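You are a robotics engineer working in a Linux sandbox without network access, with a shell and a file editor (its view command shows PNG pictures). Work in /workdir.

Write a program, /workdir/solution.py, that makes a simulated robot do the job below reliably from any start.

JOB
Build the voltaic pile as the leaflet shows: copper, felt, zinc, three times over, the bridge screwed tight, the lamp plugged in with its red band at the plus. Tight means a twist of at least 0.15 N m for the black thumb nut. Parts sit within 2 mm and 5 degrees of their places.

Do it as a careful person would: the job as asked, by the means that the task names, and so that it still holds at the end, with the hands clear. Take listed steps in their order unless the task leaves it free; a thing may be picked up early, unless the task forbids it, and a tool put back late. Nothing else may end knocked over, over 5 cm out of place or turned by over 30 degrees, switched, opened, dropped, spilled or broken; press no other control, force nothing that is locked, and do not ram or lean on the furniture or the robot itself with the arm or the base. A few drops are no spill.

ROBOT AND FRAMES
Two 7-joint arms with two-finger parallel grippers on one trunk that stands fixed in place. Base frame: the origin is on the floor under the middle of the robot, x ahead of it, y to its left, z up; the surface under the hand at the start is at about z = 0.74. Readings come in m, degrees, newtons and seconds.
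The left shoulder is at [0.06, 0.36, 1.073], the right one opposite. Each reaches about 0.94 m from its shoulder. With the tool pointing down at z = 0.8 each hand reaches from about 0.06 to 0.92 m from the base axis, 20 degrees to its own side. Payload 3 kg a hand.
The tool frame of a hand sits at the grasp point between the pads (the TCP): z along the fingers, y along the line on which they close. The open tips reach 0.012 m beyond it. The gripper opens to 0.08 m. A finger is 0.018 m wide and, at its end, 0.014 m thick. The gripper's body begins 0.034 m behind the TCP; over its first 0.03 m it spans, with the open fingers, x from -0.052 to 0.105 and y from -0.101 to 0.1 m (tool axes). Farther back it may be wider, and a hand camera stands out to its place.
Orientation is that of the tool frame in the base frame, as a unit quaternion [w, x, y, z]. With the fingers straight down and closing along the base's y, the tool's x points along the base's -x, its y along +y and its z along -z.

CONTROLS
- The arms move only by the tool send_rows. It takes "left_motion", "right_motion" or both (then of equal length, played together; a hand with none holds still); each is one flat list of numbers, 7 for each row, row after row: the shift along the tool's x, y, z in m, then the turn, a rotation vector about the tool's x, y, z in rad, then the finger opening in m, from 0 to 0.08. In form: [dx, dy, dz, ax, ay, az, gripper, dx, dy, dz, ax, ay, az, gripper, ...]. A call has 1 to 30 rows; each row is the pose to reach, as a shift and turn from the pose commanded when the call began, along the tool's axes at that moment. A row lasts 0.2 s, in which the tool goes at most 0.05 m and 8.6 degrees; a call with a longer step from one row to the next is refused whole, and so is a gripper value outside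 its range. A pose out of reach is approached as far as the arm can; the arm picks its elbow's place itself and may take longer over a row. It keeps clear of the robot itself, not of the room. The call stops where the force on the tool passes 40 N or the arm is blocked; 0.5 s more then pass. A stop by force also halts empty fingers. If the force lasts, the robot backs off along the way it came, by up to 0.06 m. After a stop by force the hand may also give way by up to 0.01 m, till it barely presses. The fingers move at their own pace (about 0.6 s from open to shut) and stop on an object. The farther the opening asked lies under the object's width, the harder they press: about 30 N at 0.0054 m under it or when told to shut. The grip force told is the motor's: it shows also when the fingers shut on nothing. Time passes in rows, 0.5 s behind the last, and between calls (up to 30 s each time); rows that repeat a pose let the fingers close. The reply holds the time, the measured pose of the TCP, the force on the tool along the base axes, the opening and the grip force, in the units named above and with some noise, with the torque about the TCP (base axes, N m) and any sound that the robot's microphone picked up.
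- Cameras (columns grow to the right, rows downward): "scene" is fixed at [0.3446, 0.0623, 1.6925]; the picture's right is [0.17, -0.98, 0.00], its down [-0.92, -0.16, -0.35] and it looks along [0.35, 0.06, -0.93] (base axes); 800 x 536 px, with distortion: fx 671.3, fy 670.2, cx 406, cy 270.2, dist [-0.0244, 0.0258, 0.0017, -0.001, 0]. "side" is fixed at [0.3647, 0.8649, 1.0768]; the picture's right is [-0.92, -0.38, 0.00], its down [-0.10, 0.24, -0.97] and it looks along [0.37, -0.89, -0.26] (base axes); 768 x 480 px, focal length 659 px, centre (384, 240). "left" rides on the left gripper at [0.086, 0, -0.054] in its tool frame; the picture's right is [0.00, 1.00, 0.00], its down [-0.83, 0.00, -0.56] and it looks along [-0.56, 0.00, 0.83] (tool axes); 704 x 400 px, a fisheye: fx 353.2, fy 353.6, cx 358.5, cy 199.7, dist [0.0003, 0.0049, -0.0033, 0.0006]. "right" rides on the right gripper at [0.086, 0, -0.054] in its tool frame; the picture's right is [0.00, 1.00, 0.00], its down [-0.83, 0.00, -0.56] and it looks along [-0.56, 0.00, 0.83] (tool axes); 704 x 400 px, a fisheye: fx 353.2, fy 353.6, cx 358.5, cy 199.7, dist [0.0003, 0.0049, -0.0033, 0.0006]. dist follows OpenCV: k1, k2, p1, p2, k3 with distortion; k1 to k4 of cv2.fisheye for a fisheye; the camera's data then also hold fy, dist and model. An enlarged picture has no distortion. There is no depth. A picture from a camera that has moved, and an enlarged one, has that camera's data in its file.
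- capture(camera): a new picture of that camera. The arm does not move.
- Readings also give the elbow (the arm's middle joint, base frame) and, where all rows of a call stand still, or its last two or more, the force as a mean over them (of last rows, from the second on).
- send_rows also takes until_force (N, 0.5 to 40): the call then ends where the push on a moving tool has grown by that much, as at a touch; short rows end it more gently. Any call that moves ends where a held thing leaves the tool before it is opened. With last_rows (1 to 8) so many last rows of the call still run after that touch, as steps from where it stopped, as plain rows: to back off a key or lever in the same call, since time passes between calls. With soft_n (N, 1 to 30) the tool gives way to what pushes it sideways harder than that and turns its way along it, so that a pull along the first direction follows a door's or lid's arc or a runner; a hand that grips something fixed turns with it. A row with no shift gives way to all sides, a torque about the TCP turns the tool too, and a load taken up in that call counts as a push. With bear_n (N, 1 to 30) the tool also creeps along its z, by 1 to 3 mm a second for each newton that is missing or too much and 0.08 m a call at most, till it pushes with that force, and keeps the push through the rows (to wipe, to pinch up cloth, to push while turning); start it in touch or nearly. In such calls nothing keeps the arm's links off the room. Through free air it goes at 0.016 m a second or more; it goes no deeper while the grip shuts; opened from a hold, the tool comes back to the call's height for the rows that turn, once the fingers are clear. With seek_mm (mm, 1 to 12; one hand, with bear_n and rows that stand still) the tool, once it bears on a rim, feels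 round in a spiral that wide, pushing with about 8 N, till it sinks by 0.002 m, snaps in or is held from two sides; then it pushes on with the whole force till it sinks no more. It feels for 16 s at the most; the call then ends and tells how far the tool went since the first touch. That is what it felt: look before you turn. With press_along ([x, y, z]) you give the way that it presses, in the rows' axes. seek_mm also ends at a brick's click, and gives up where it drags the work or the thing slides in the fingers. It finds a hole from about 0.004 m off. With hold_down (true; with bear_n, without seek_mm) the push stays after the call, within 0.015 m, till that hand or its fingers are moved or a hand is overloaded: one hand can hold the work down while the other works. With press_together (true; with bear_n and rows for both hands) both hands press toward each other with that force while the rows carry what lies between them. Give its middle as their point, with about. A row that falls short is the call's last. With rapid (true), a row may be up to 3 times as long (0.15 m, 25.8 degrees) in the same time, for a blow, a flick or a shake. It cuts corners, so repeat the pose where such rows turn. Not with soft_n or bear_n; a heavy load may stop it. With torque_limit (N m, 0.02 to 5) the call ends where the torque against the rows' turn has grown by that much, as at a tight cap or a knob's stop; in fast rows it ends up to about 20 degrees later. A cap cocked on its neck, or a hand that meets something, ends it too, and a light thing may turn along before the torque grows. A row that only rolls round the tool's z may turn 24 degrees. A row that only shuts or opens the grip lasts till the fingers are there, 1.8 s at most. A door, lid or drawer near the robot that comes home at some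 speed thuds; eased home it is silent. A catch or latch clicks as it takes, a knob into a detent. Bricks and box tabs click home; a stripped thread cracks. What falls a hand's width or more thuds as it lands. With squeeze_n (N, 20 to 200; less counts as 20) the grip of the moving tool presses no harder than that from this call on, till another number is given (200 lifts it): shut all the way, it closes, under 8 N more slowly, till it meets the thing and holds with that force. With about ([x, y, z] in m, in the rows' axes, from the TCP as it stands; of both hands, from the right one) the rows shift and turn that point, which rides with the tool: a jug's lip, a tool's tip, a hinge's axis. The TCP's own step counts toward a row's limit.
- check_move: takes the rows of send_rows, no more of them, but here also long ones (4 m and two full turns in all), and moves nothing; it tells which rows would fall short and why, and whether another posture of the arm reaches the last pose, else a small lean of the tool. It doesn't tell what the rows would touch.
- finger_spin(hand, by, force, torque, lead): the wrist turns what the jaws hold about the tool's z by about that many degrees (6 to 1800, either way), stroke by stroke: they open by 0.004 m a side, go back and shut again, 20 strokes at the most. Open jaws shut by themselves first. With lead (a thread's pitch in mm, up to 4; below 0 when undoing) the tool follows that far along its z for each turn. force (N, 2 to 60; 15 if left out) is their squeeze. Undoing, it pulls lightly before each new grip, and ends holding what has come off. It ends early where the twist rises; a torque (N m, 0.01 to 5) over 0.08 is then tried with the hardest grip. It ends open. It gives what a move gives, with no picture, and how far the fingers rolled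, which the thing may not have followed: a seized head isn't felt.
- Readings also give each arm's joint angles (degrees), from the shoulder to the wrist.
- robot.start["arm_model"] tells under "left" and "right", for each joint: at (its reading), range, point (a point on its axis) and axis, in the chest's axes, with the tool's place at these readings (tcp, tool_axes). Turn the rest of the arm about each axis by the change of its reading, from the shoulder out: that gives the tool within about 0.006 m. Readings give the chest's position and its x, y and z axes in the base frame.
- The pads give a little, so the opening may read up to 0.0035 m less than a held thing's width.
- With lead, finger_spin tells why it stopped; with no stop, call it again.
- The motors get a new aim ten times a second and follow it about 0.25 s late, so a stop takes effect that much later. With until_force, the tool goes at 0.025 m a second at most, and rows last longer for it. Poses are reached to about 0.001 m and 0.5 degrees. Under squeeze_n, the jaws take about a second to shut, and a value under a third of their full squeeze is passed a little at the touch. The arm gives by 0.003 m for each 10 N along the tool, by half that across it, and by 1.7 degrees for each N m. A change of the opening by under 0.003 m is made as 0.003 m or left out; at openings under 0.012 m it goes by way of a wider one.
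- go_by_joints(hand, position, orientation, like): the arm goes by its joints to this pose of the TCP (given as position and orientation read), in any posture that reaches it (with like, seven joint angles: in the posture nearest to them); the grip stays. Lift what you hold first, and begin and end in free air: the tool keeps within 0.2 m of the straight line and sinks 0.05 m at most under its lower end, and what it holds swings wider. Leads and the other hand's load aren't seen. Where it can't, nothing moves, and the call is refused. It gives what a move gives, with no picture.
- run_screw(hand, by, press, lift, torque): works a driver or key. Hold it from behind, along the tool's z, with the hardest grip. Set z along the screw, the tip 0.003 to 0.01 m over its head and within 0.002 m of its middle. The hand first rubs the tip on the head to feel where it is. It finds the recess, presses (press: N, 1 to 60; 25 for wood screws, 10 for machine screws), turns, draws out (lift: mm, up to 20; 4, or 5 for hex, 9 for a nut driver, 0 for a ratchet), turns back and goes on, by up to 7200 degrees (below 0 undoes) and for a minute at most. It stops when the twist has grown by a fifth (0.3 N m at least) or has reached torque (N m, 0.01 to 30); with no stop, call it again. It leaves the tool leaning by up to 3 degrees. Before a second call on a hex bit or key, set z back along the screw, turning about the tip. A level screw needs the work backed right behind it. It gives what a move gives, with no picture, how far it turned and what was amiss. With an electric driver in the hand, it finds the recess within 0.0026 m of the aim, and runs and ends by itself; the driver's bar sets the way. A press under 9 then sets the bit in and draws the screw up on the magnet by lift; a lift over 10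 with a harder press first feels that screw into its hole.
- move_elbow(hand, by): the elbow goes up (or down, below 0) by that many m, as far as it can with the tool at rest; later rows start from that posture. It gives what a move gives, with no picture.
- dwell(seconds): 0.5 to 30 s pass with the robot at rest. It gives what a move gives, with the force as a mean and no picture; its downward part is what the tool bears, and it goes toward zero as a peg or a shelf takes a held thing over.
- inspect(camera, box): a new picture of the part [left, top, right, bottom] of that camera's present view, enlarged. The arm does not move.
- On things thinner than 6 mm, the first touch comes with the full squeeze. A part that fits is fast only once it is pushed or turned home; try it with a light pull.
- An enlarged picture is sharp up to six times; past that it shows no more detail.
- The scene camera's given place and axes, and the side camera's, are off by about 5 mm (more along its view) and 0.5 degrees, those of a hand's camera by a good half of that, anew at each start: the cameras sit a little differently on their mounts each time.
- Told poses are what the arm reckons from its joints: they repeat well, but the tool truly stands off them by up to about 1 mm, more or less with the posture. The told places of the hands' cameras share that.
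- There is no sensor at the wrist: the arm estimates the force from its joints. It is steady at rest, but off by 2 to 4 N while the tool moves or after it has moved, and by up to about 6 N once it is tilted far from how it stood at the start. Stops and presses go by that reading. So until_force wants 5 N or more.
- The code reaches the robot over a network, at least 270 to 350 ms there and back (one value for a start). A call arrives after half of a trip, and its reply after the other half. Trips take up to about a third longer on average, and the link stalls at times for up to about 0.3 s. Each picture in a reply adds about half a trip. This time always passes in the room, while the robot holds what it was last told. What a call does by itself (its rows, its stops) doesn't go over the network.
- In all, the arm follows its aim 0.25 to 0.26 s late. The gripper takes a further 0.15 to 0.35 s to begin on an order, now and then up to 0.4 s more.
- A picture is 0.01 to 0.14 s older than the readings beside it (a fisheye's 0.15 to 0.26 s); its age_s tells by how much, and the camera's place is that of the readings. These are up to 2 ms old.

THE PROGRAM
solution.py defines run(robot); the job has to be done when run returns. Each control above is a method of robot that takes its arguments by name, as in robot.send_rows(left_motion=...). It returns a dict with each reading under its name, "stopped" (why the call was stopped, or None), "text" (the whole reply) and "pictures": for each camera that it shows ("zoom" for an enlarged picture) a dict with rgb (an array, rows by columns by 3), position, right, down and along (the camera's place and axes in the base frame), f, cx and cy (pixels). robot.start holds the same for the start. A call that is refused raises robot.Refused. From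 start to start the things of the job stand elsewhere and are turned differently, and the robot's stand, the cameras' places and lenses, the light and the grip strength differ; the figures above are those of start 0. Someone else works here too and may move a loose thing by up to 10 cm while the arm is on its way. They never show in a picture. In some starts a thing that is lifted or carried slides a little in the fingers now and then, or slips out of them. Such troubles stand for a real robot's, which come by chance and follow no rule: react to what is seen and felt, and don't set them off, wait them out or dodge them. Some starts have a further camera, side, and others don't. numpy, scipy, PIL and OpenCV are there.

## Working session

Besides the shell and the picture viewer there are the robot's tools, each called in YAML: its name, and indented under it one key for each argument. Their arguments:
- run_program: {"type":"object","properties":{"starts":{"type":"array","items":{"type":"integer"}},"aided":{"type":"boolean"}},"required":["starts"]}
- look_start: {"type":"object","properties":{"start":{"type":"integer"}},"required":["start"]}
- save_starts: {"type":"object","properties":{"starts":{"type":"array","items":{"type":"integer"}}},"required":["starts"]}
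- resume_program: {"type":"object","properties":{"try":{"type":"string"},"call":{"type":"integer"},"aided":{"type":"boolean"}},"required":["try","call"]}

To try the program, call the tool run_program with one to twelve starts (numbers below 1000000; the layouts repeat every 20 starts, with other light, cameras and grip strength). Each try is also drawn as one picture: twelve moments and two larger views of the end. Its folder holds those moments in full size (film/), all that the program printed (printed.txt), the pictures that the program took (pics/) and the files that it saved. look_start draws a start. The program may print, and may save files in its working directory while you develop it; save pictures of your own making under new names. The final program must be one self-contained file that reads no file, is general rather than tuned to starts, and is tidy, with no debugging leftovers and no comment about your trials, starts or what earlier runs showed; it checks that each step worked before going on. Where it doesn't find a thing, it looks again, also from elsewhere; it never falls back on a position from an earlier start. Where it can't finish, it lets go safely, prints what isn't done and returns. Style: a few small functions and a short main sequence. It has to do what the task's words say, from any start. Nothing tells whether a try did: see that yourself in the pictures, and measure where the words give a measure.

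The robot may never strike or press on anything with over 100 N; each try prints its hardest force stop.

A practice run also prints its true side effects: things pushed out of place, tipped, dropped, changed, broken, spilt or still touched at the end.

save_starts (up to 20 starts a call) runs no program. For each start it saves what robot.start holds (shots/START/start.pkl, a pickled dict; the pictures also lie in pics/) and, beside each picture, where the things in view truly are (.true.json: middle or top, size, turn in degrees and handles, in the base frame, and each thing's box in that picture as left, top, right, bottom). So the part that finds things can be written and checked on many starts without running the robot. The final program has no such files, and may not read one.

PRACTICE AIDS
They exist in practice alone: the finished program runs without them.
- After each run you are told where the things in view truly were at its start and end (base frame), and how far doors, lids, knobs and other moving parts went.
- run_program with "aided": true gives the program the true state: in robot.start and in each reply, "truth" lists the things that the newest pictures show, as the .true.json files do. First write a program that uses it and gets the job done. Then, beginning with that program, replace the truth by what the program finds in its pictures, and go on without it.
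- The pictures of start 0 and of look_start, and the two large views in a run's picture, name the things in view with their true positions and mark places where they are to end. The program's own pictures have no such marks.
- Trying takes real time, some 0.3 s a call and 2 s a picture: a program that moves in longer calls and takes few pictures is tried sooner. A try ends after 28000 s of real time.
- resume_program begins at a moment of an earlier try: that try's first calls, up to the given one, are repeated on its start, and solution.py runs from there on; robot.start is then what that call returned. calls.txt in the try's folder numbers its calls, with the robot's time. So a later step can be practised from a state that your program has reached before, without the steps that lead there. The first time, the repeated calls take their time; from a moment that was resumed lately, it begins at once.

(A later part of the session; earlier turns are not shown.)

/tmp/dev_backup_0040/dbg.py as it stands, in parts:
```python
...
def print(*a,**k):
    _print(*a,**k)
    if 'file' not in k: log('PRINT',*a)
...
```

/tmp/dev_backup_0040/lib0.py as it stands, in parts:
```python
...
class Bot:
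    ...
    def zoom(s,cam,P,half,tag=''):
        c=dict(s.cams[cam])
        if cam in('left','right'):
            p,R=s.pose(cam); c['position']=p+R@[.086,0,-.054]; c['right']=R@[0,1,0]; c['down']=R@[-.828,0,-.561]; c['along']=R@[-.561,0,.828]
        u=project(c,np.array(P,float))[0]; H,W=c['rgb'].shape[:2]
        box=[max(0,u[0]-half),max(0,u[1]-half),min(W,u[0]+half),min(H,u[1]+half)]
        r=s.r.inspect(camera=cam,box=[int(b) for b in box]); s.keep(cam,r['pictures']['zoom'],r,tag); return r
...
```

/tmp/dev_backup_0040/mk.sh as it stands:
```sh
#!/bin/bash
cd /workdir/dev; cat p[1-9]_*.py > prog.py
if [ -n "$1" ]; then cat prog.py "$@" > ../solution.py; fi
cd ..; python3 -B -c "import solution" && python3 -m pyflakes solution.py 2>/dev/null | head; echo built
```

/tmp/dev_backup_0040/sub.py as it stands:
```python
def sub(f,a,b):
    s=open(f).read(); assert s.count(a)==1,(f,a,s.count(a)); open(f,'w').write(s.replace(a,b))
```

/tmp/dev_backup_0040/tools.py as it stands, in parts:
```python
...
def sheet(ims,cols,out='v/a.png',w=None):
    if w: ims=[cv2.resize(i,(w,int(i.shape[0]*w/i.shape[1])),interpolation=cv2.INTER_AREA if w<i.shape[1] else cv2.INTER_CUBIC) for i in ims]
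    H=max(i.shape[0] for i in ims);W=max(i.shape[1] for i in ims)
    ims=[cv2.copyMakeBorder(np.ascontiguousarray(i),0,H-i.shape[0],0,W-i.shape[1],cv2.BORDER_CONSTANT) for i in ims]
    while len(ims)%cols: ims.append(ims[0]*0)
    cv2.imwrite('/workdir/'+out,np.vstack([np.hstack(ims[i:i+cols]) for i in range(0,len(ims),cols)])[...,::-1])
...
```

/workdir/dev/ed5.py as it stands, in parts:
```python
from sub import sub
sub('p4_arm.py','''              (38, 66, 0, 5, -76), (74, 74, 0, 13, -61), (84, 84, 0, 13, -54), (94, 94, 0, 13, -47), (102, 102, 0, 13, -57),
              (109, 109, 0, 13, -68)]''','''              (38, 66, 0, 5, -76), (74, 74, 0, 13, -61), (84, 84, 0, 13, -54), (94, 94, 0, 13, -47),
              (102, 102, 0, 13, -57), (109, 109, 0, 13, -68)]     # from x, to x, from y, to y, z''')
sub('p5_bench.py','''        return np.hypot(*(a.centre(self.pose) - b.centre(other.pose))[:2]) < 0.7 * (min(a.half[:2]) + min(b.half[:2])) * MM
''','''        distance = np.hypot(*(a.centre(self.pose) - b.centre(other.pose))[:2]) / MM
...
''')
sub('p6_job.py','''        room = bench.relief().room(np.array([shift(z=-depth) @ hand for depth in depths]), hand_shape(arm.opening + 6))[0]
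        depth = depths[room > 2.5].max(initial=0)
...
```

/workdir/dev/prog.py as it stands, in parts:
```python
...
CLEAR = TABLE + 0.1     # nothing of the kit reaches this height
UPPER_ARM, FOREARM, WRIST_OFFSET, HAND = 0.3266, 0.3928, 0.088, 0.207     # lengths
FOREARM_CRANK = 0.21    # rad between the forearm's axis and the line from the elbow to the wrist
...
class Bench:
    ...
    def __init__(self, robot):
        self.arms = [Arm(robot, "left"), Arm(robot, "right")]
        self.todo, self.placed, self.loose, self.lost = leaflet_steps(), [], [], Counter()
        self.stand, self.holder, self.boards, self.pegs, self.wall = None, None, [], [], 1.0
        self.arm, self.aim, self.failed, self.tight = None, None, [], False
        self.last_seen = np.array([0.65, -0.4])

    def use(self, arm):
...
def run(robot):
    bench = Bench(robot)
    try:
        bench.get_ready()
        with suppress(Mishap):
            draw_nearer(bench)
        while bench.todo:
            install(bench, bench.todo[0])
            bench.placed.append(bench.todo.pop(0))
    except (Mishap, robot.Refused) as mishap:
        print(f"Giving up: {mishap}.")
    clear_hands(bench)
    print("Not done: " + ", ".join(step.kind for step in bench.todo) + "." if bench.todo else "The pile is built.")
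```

View /workdir/runs/050_start142/film.png

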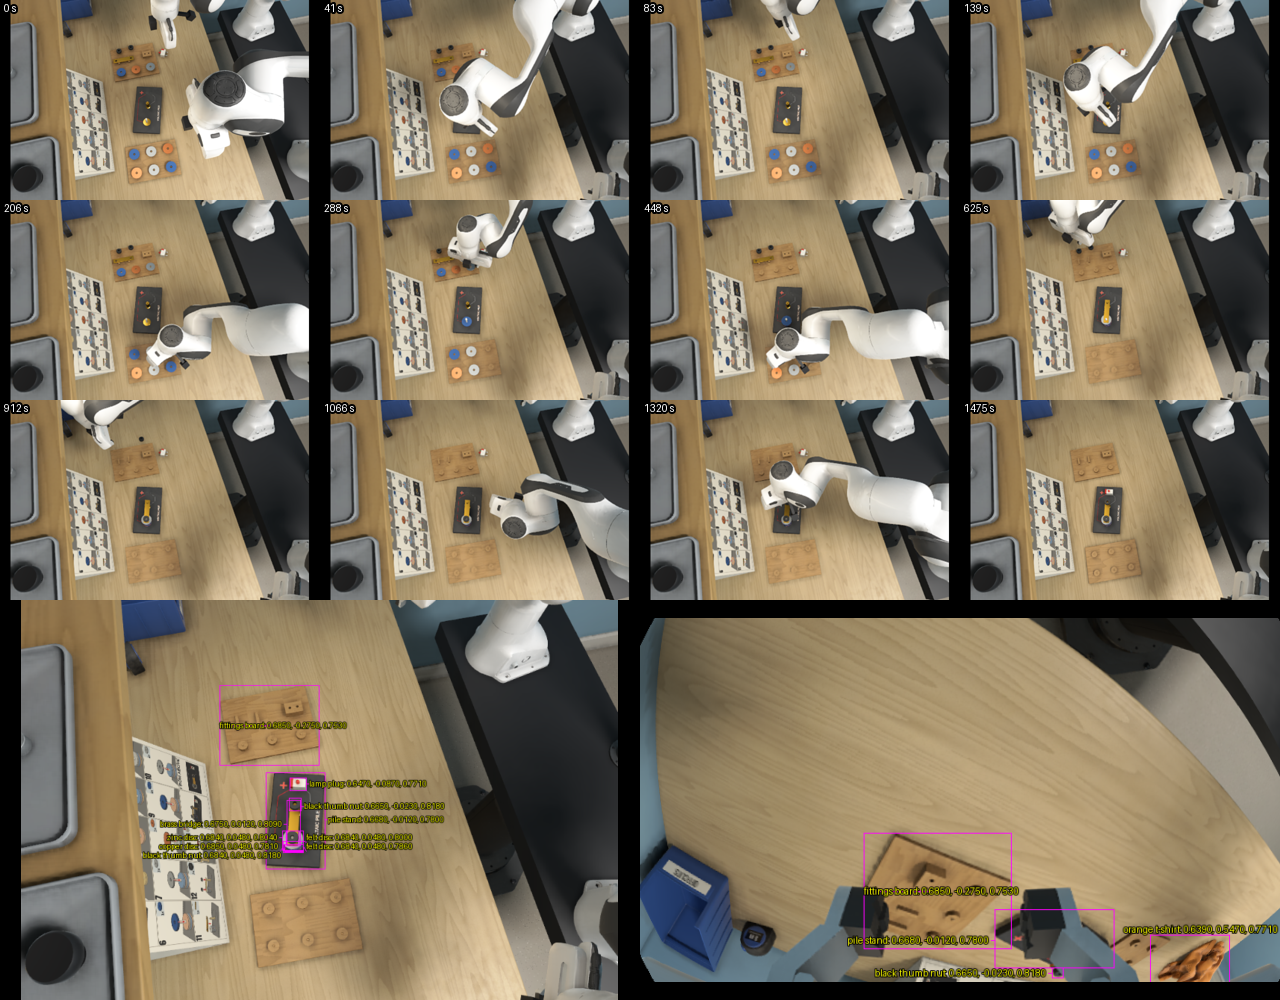

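```bash
cd /workdir; ls runs/050_start142 | grep -v "^o[0-9]"; ls runs/050_start142/film; grep -n "spin" runs/050_start142/log.txt | cut -c1-230; cat runs/050_start142/printed.txt; grep -n "spin" runs/050_start142/calls.txt | head -3
```

```text
calls.txt
film
film.png
log.txt
pics
printed.txt
solution.py
00_0s.png
01_41s.png
02_83s.png
03_139s.png
04_206s.png
05_288s.png
06_448s.png
07_625s.png
08_912s.png
09_1066s.png
10_1320s.png
11_1475s.png
292:[281 706s] R do<spin [683.7  49.1 830.4] F [0.6, -0.3, -2.7] o 39.0 0.1 {'by': 720, 'force': 15, 'torque': 0.25, 'lead': 1.25}   720.0 E-221
294:[283 760s] R do<spin [684.2  49.5 826.9] F [0.1, -1.4, -1.8] o 38.8 0.1 {'by': 720, 'force': 15, 'torque': 0.25, 'lead': 1.25}   720.0 E-225
296:[285 814s] R do<spin [684.1  49.1 826.2] F [0.5, -0.4, -2.2] o 39.6 0.0 {'by': 720, 'force': 15, 'torque': 0.25, 'lead': 1.25} the twist at the wrist rose to the torque asked for  650.0 E-187
298:[287 831s] R do<spin [683.6  48.2 826.2] F [1.0, -1.4, -3.9] o 38.4 0.1 {'by': 720, 'force': 40, 'torque': 0.25, 'lead': 1.25} the twist at the wrist rose to the torque asked for  2.0 E-221
300:[289 846s] R do<spin [683.8  48.4 826.3] F [-0.8, -2.1, -2.7] o 38.2 0.1 {'by': 720, 'force': 40, 'torque': 0.25, 'lead': 1.25} the twist at the wrist rose to the torque asked for  2.0 E-223
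425:[410 1206s] L do<spin [663.9 -24.2 832.9] F [-0.1, 0.4, -1.3] o 38.4 0.0 {'by': 720, 'force': 15, 'torque': 0.25, 'lead': 1.25}   720.0 E232
427:[412 1260s] L do<spin [663.6 -23.7 830.2] F [-0.7, -1.4, 1.2] o 38.4 0.2 {'by': 720, 'force': 15, 'torque': 0.25, 'lead': 1.25}   720.0 E234
429:[414 1320s] L do<spin [663.8 -24.1 828. ] F [-3.6, -0.2, 1.8] o 38.4 0.0 {'by': 720, 'force': 15, 'torque': 0.25, 'lead': 1.25} the twist at the wrist rose to the torque asked for  585.0 E235
431:[416 1334s] L do<spin [663.5 -23.7 826.8] F [-2.0, -2.2, -0.5] o 38.2 0.1 {'by': 720, 'force': 40, 'torque': 0.25, 'lead': 1.25} the twist at the wrist rose to the torque asked for  1.0 E236
433:[418 1348s] L do<spin [663.9 -24.1 826.8] F [-0.7, -1.5, 1.6] o 38.2 0.1 {'by': 720, 'force': 40, 'torque': 0.25, 'lead': 1.25} the twist at the wrist rose to the torque asked for  1.0 E237
Step 6: the part slipped out of the fingers.
Step 12: the part slipped out of the fingers.
Step 12: the part slipped out of the fingers.
Step 12: the fingers didn't close well on the nut.
Step 12: the part slipped out of the fingers.
The pile is built.
281:281 706.0 s finger_spin
283:283 760.2 s finger_spin
285:285 813.8 s finger_spin
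```

```bash
cd /workdir/dev; python3 - <<'EOF'
import glob,cv2
from tools import sheet
ims=[]
for d in sorted(glob.glob('../runs/050_start14[0-7]')):
    f=sorted(glob.glob(d+'/pics/*.png'),key=lambda f:int(f.split('/')[-1].split('_')[0]))[-1]
    ims.append(cv2.imread(f)[...,::-1].copy())
sheet(ims,4,w=330)
EOF
```

```text
(no output)
```

View /workdir/v/a.png

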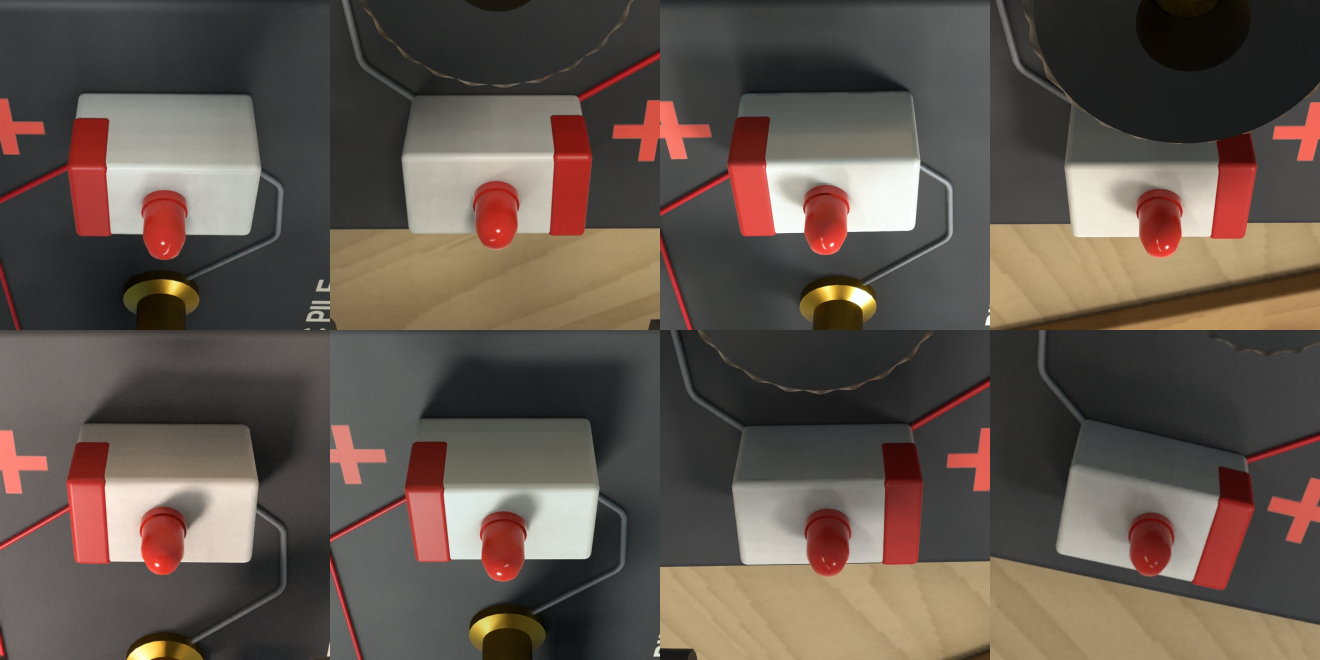

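```bash
cd /workdir/dev; ls ../v | head -30; ls ../pics | head; python3 - <<'EOF'
import glob,cv2
from tools import sheet
ims=[]
for d in sorted(glob.glob('../runs/050_start14[0-3]')):
    fs=sorted(glob.glob(d+'/pics/*.png'),key=lambda f:int(f.split('/')[-1].split('_')[0]))
    o=sorted(glob.glob(d+'/o*pick_up_plug*.jpg'))[-1]
    ims.append(cv2.imread(o)[...,::-1].copy())
for d in sorted(glob.glob('../runs/050_start14[0-3]')):
    fs=sorted(glob.glob(d+'/pics/*.png'),key=lambda f:int(f.split('/')[-1].split('_')[0]))
    ims.append(cv2.imread(fs[-1])[...,::-1].copy())
sheet(ims,4,w=300)
EOF
```

```text
a.png
sc0.png
sc1.png
sc2.png
sc3.png
sc4.png
```

View /workdir/v/a.png

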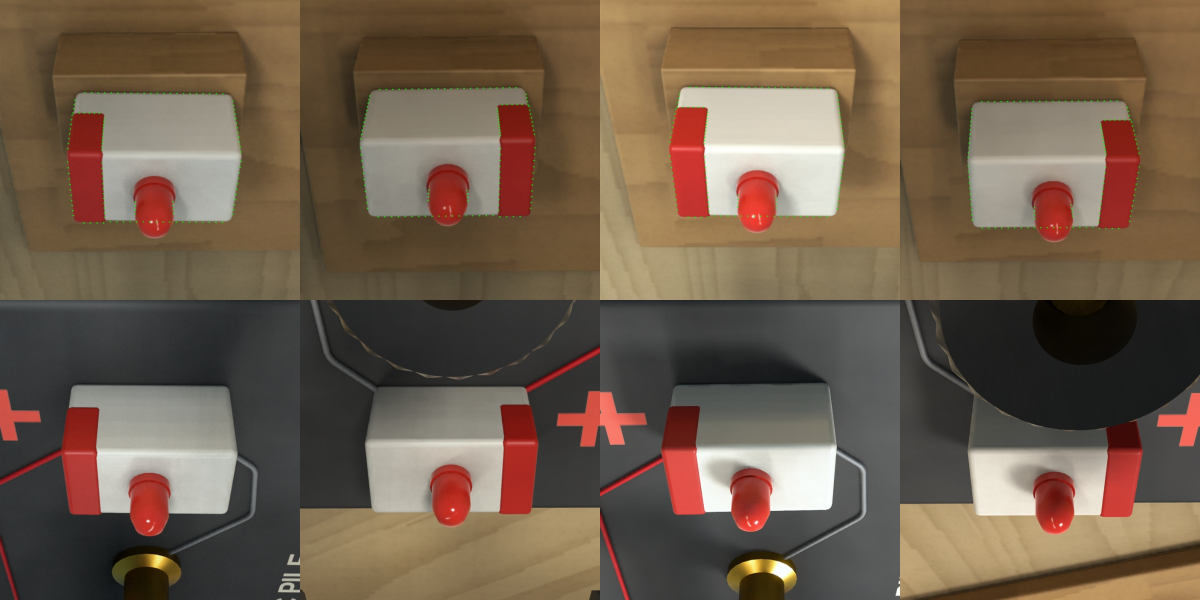

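```bash
cd /workdir; ls runs | head -12; ls runs/001*/pics runs/002*/pics | head -60
```

```text
002_start0
003_start0
004_start0
005_start0
008_start0
009_start0
010_start0
011_start0
012_start0
013_start0
014_start0
015_start0
runs/002_start0/pics:
000_left.json
000_left.png
000_right.json
000_right.png
000_scene.json
000_scene.png
000_side.json
000_side.png
001_zoom.json
001_zoom.png
002_zoom.json
002_zoom.png
003_zoom.json
003_zoom.png
004_zoom.json
004_zoom.png
005_zoom.json
005_zoom.png
006_zoom.json
006_zoom.png
007_zoom.json
007_zoom.png
008_zoom.json
008_zoom.png
009_zoom.json
009_zoom.png
010_right.json
010_right.pngls: cannot access 'runs/001*/pics': No such file or directory
```

```bash
cd /workdir/dev; python3 - <<'EOF'
import glob,cv2
from tools import sheet
ims=[cv2.imread(f)[...,::-1].copy() for f in sorted(glob.glob('../runs/002_start0/pics/*zoom.png'))]
print([i.shape for i in ims])
sheet(ims,5,w=240)
EOF
```

```text
[(538, 800, 3), (538, 800, 3), (538, 800, 3), (538, 800, 3), (538, 800, 3), (480, 768, 3), (704, 704, 3), (704, 704, 3), (704, 704, 3)]
```

View /workdir/v/a.png

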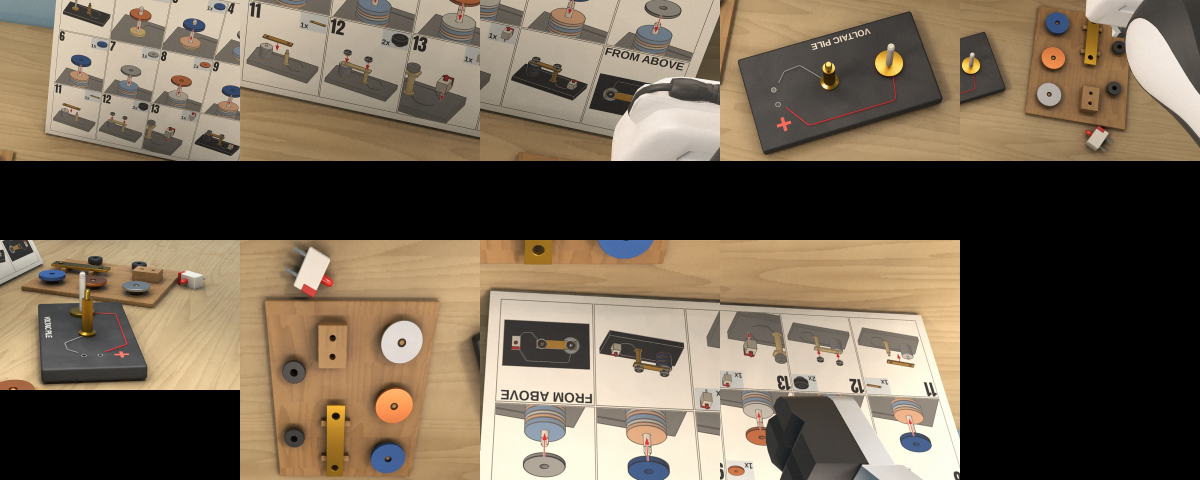

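```bash
cd /workdir/dev; python3 - <<'EOF'
import glob,cv2
from tools import sheet
f=sorted(glob.glob('../runs/002_start0/pics/*zoom.png'))
a=cv2.imread(f[7])[...,::-1][::-1,::-1].copy(); b=cv2.imread(f[8])[...,::-1][::-1,::-1].copy()
sheet([b[150:560],a[150:560]],2)
EOF
```

```text
(no output)
```

View /workdir/v/a.png

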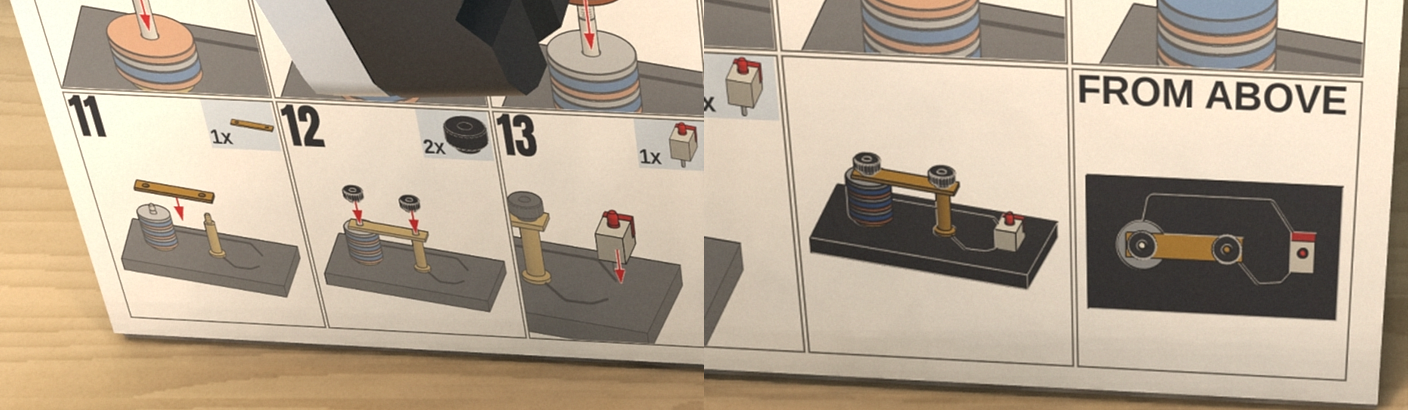

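```bash
cd /workdir/dev; python3 - <<'EOF'
from sub import sub
sub('p5_bench.py',"        self.last_seen = np.array([0.65, -0.4])\n","        self.last_seen = np.array([0.65, -0.4])     # where a search begins: at first, at the table's right end\n")
sub('p6_job.py',"    except (Mishap, robot.Refused) as mishap:\n        print(f\"Giving up","    except Exception as mishap:     # whatever it is, the hands still have to let go and get clear\n        print(f\"Giving up")
sub('p4_arm.py',"0.088, 0.207     # lengths","0.088, 0.207     # the arm's lengths, m")
EOF
./mk.sh; cp prog.py ../solution.py; cd ..; python3 -m pyflakes solution.py; awk 'length>120' solution.py | wc -l; grep -n -i "truth\|open(\|imwrite\|debug\|pickle\|start[0-9]\|import " solution.py; grep -n "#" solution.py | cut -c1-150; tail -18 solution.py; md5sum solution.py
```

```text
built
0
6:from collections import Counter
7:from contextlib import suppress
8:from dataclasses import dataclass, field, replace
9:from itertools import product
11:import cv2
12:import numpy as np
13:from scipy.ndimage import maximum_filter
14:from scipy.optimize import least_squares
15:from scipy.spatial.transform import Rotation
19:TWIST = 0.25       # N m for the nuts, well over the 0.15 asked for
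28:# ---------------------------------------------------------------- poses
94:# ---------------------------------------------------------------- models of the things
95:# An edge row: point, tangent, a normal that must face the camera, one that must face away,
96:# the colour by which the inside differs (zero: any), and an outward offset for rounded edges.
97:# A paint row: point, normal, area and colour class.
103:POST_X, STUD_X, SOCKET_X = -62, 12, 78   # along the stand, whose origin is the middle of its top
105:ON_POST = 9.5                            # so far down the post a disc is safe to let go
106:STAND_TOP, BOARD_TOP, PEG_TOP, HOLDER_TOP = 20, 8, 16.5, 25.5   # over the table
107:PIN, PITCH, THREAD = 14, 1.25, 8.5       # the plug's pins' length; the nuts' pitch and way down
186:    half: tuple                 # half the size of its body, mm
187:    spots: dict                 # the colour classes to look for, each with half the width of its spot
188:    levels: tuple               # heights over the table at which it may rest, the likeliest first
189:    symmetry: int = 360         # it is the same after a turn by so many degrees
222:    foot[:, 8] = -0.35     # from steeply above it merges with the rim
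232:    collar[:, 8] = -1     # from above the head hides it
313:# ---------------------------------------------------------------- seeing
315:FLAT = np.array([3, 3, 0.1, 0.05, 0.05, 5])     # how far a guess may be off, in mm and degrees, for a thing lying flat
316:LEANING = np.array([4, 4, 4, 14, 14, 6])        # and for one that leans
534:# ---------------------------------------------------------------- one arm and its camera
536:CLEAR = TABLE + 0.1     # nothing of the kit reaches this height
537:UPPER_ARM, FOREARM, WRIST_OFFSET, HAND = 0.3266, 0.3928, 0.088, 0.207     # the arm's lengths, m
538:FOREARM_CRANK = 0.21    # rad between the forearm's axis and the line from the elbow to the wrist
556:              (102, 102, 0, 13, -57), (109, 109, 0, 13, -68)]     # from x, to x, from y, to y, z
570:        self.jaws = 80                                       # the opening asked for, mm
571:        self.load, self.held, self.width = None, None, 0     # the kind, pose and width of the part in the hand
780:# ---------------------------------------------------------------- what stands and lies where
841:        self.last_seen = np.array([0.65, -0.4])     # where a search begins: at first, at the table's right end
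944:        while floor.room(T, model.body())[2] < -0.3:     # a picture tells the distance least well
984:# ---------------------------------------------------------------- choosing hands and grips
990:    def add(jaws, lean, bite, aside=0.0, dislike=0.0):     # the fingertips go bite mm past the part's middle
997:        for roll, lean in product((90, -90), range(0, 360, 15)):     # by its rim, clear of the lamp and the pins
1005:            add(jaws, lean, min(bite - 1, low), aside * np.sign(lean))     # with the tips' corners, off a flat top
1007:        for roll, bite in product((90, -90), (7, 3)):     # by its faces
1023:        tips = (0, 10, -10) if step.kind == "nut" else (0,)     # set down tipped, a nut falls onto its side or collar
1029:        costs = np.array([self.stop_costs(arm, self.grips) for arm in bench.arms])     # arm, stop, turn, grip
1084:# ---------------------------------------------------------------- taking and putting down
1200:# ---------------------------------------------------------------- building
1205:    if step.kind == "felt":     # the grip pinches its hole, so it slides down by itself
1358:    except Exception as mishap:     # whatever it is, the hands still have to let go and get clear
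                lay_down(bench, arm)
        with suppress(Mishap):
            arm.park()


def run(robot):
    bench = Bench(robot)
    try:
        bench.get_ready()
        with suppress(Mishap):
            draw_nearer(bench)
        while bench.todo:
            install(bench, bench.todo[0])
            bench.placed.append(bench.todo.pop(0))
    except Exception as mishap:     # whatever it is, the hands still have to let go and get clear
        print(f"Giving up: {mishap}.")
    clear_hands(bench)
    print("Not done: " + ", ".join(step.kind for step in bench.todo) + "." if bench.todo else "The pile is built.")
5016ca58bdc70ebfb08cd174f38f590b  solution.py
python3.13: No module named pyflakes
```

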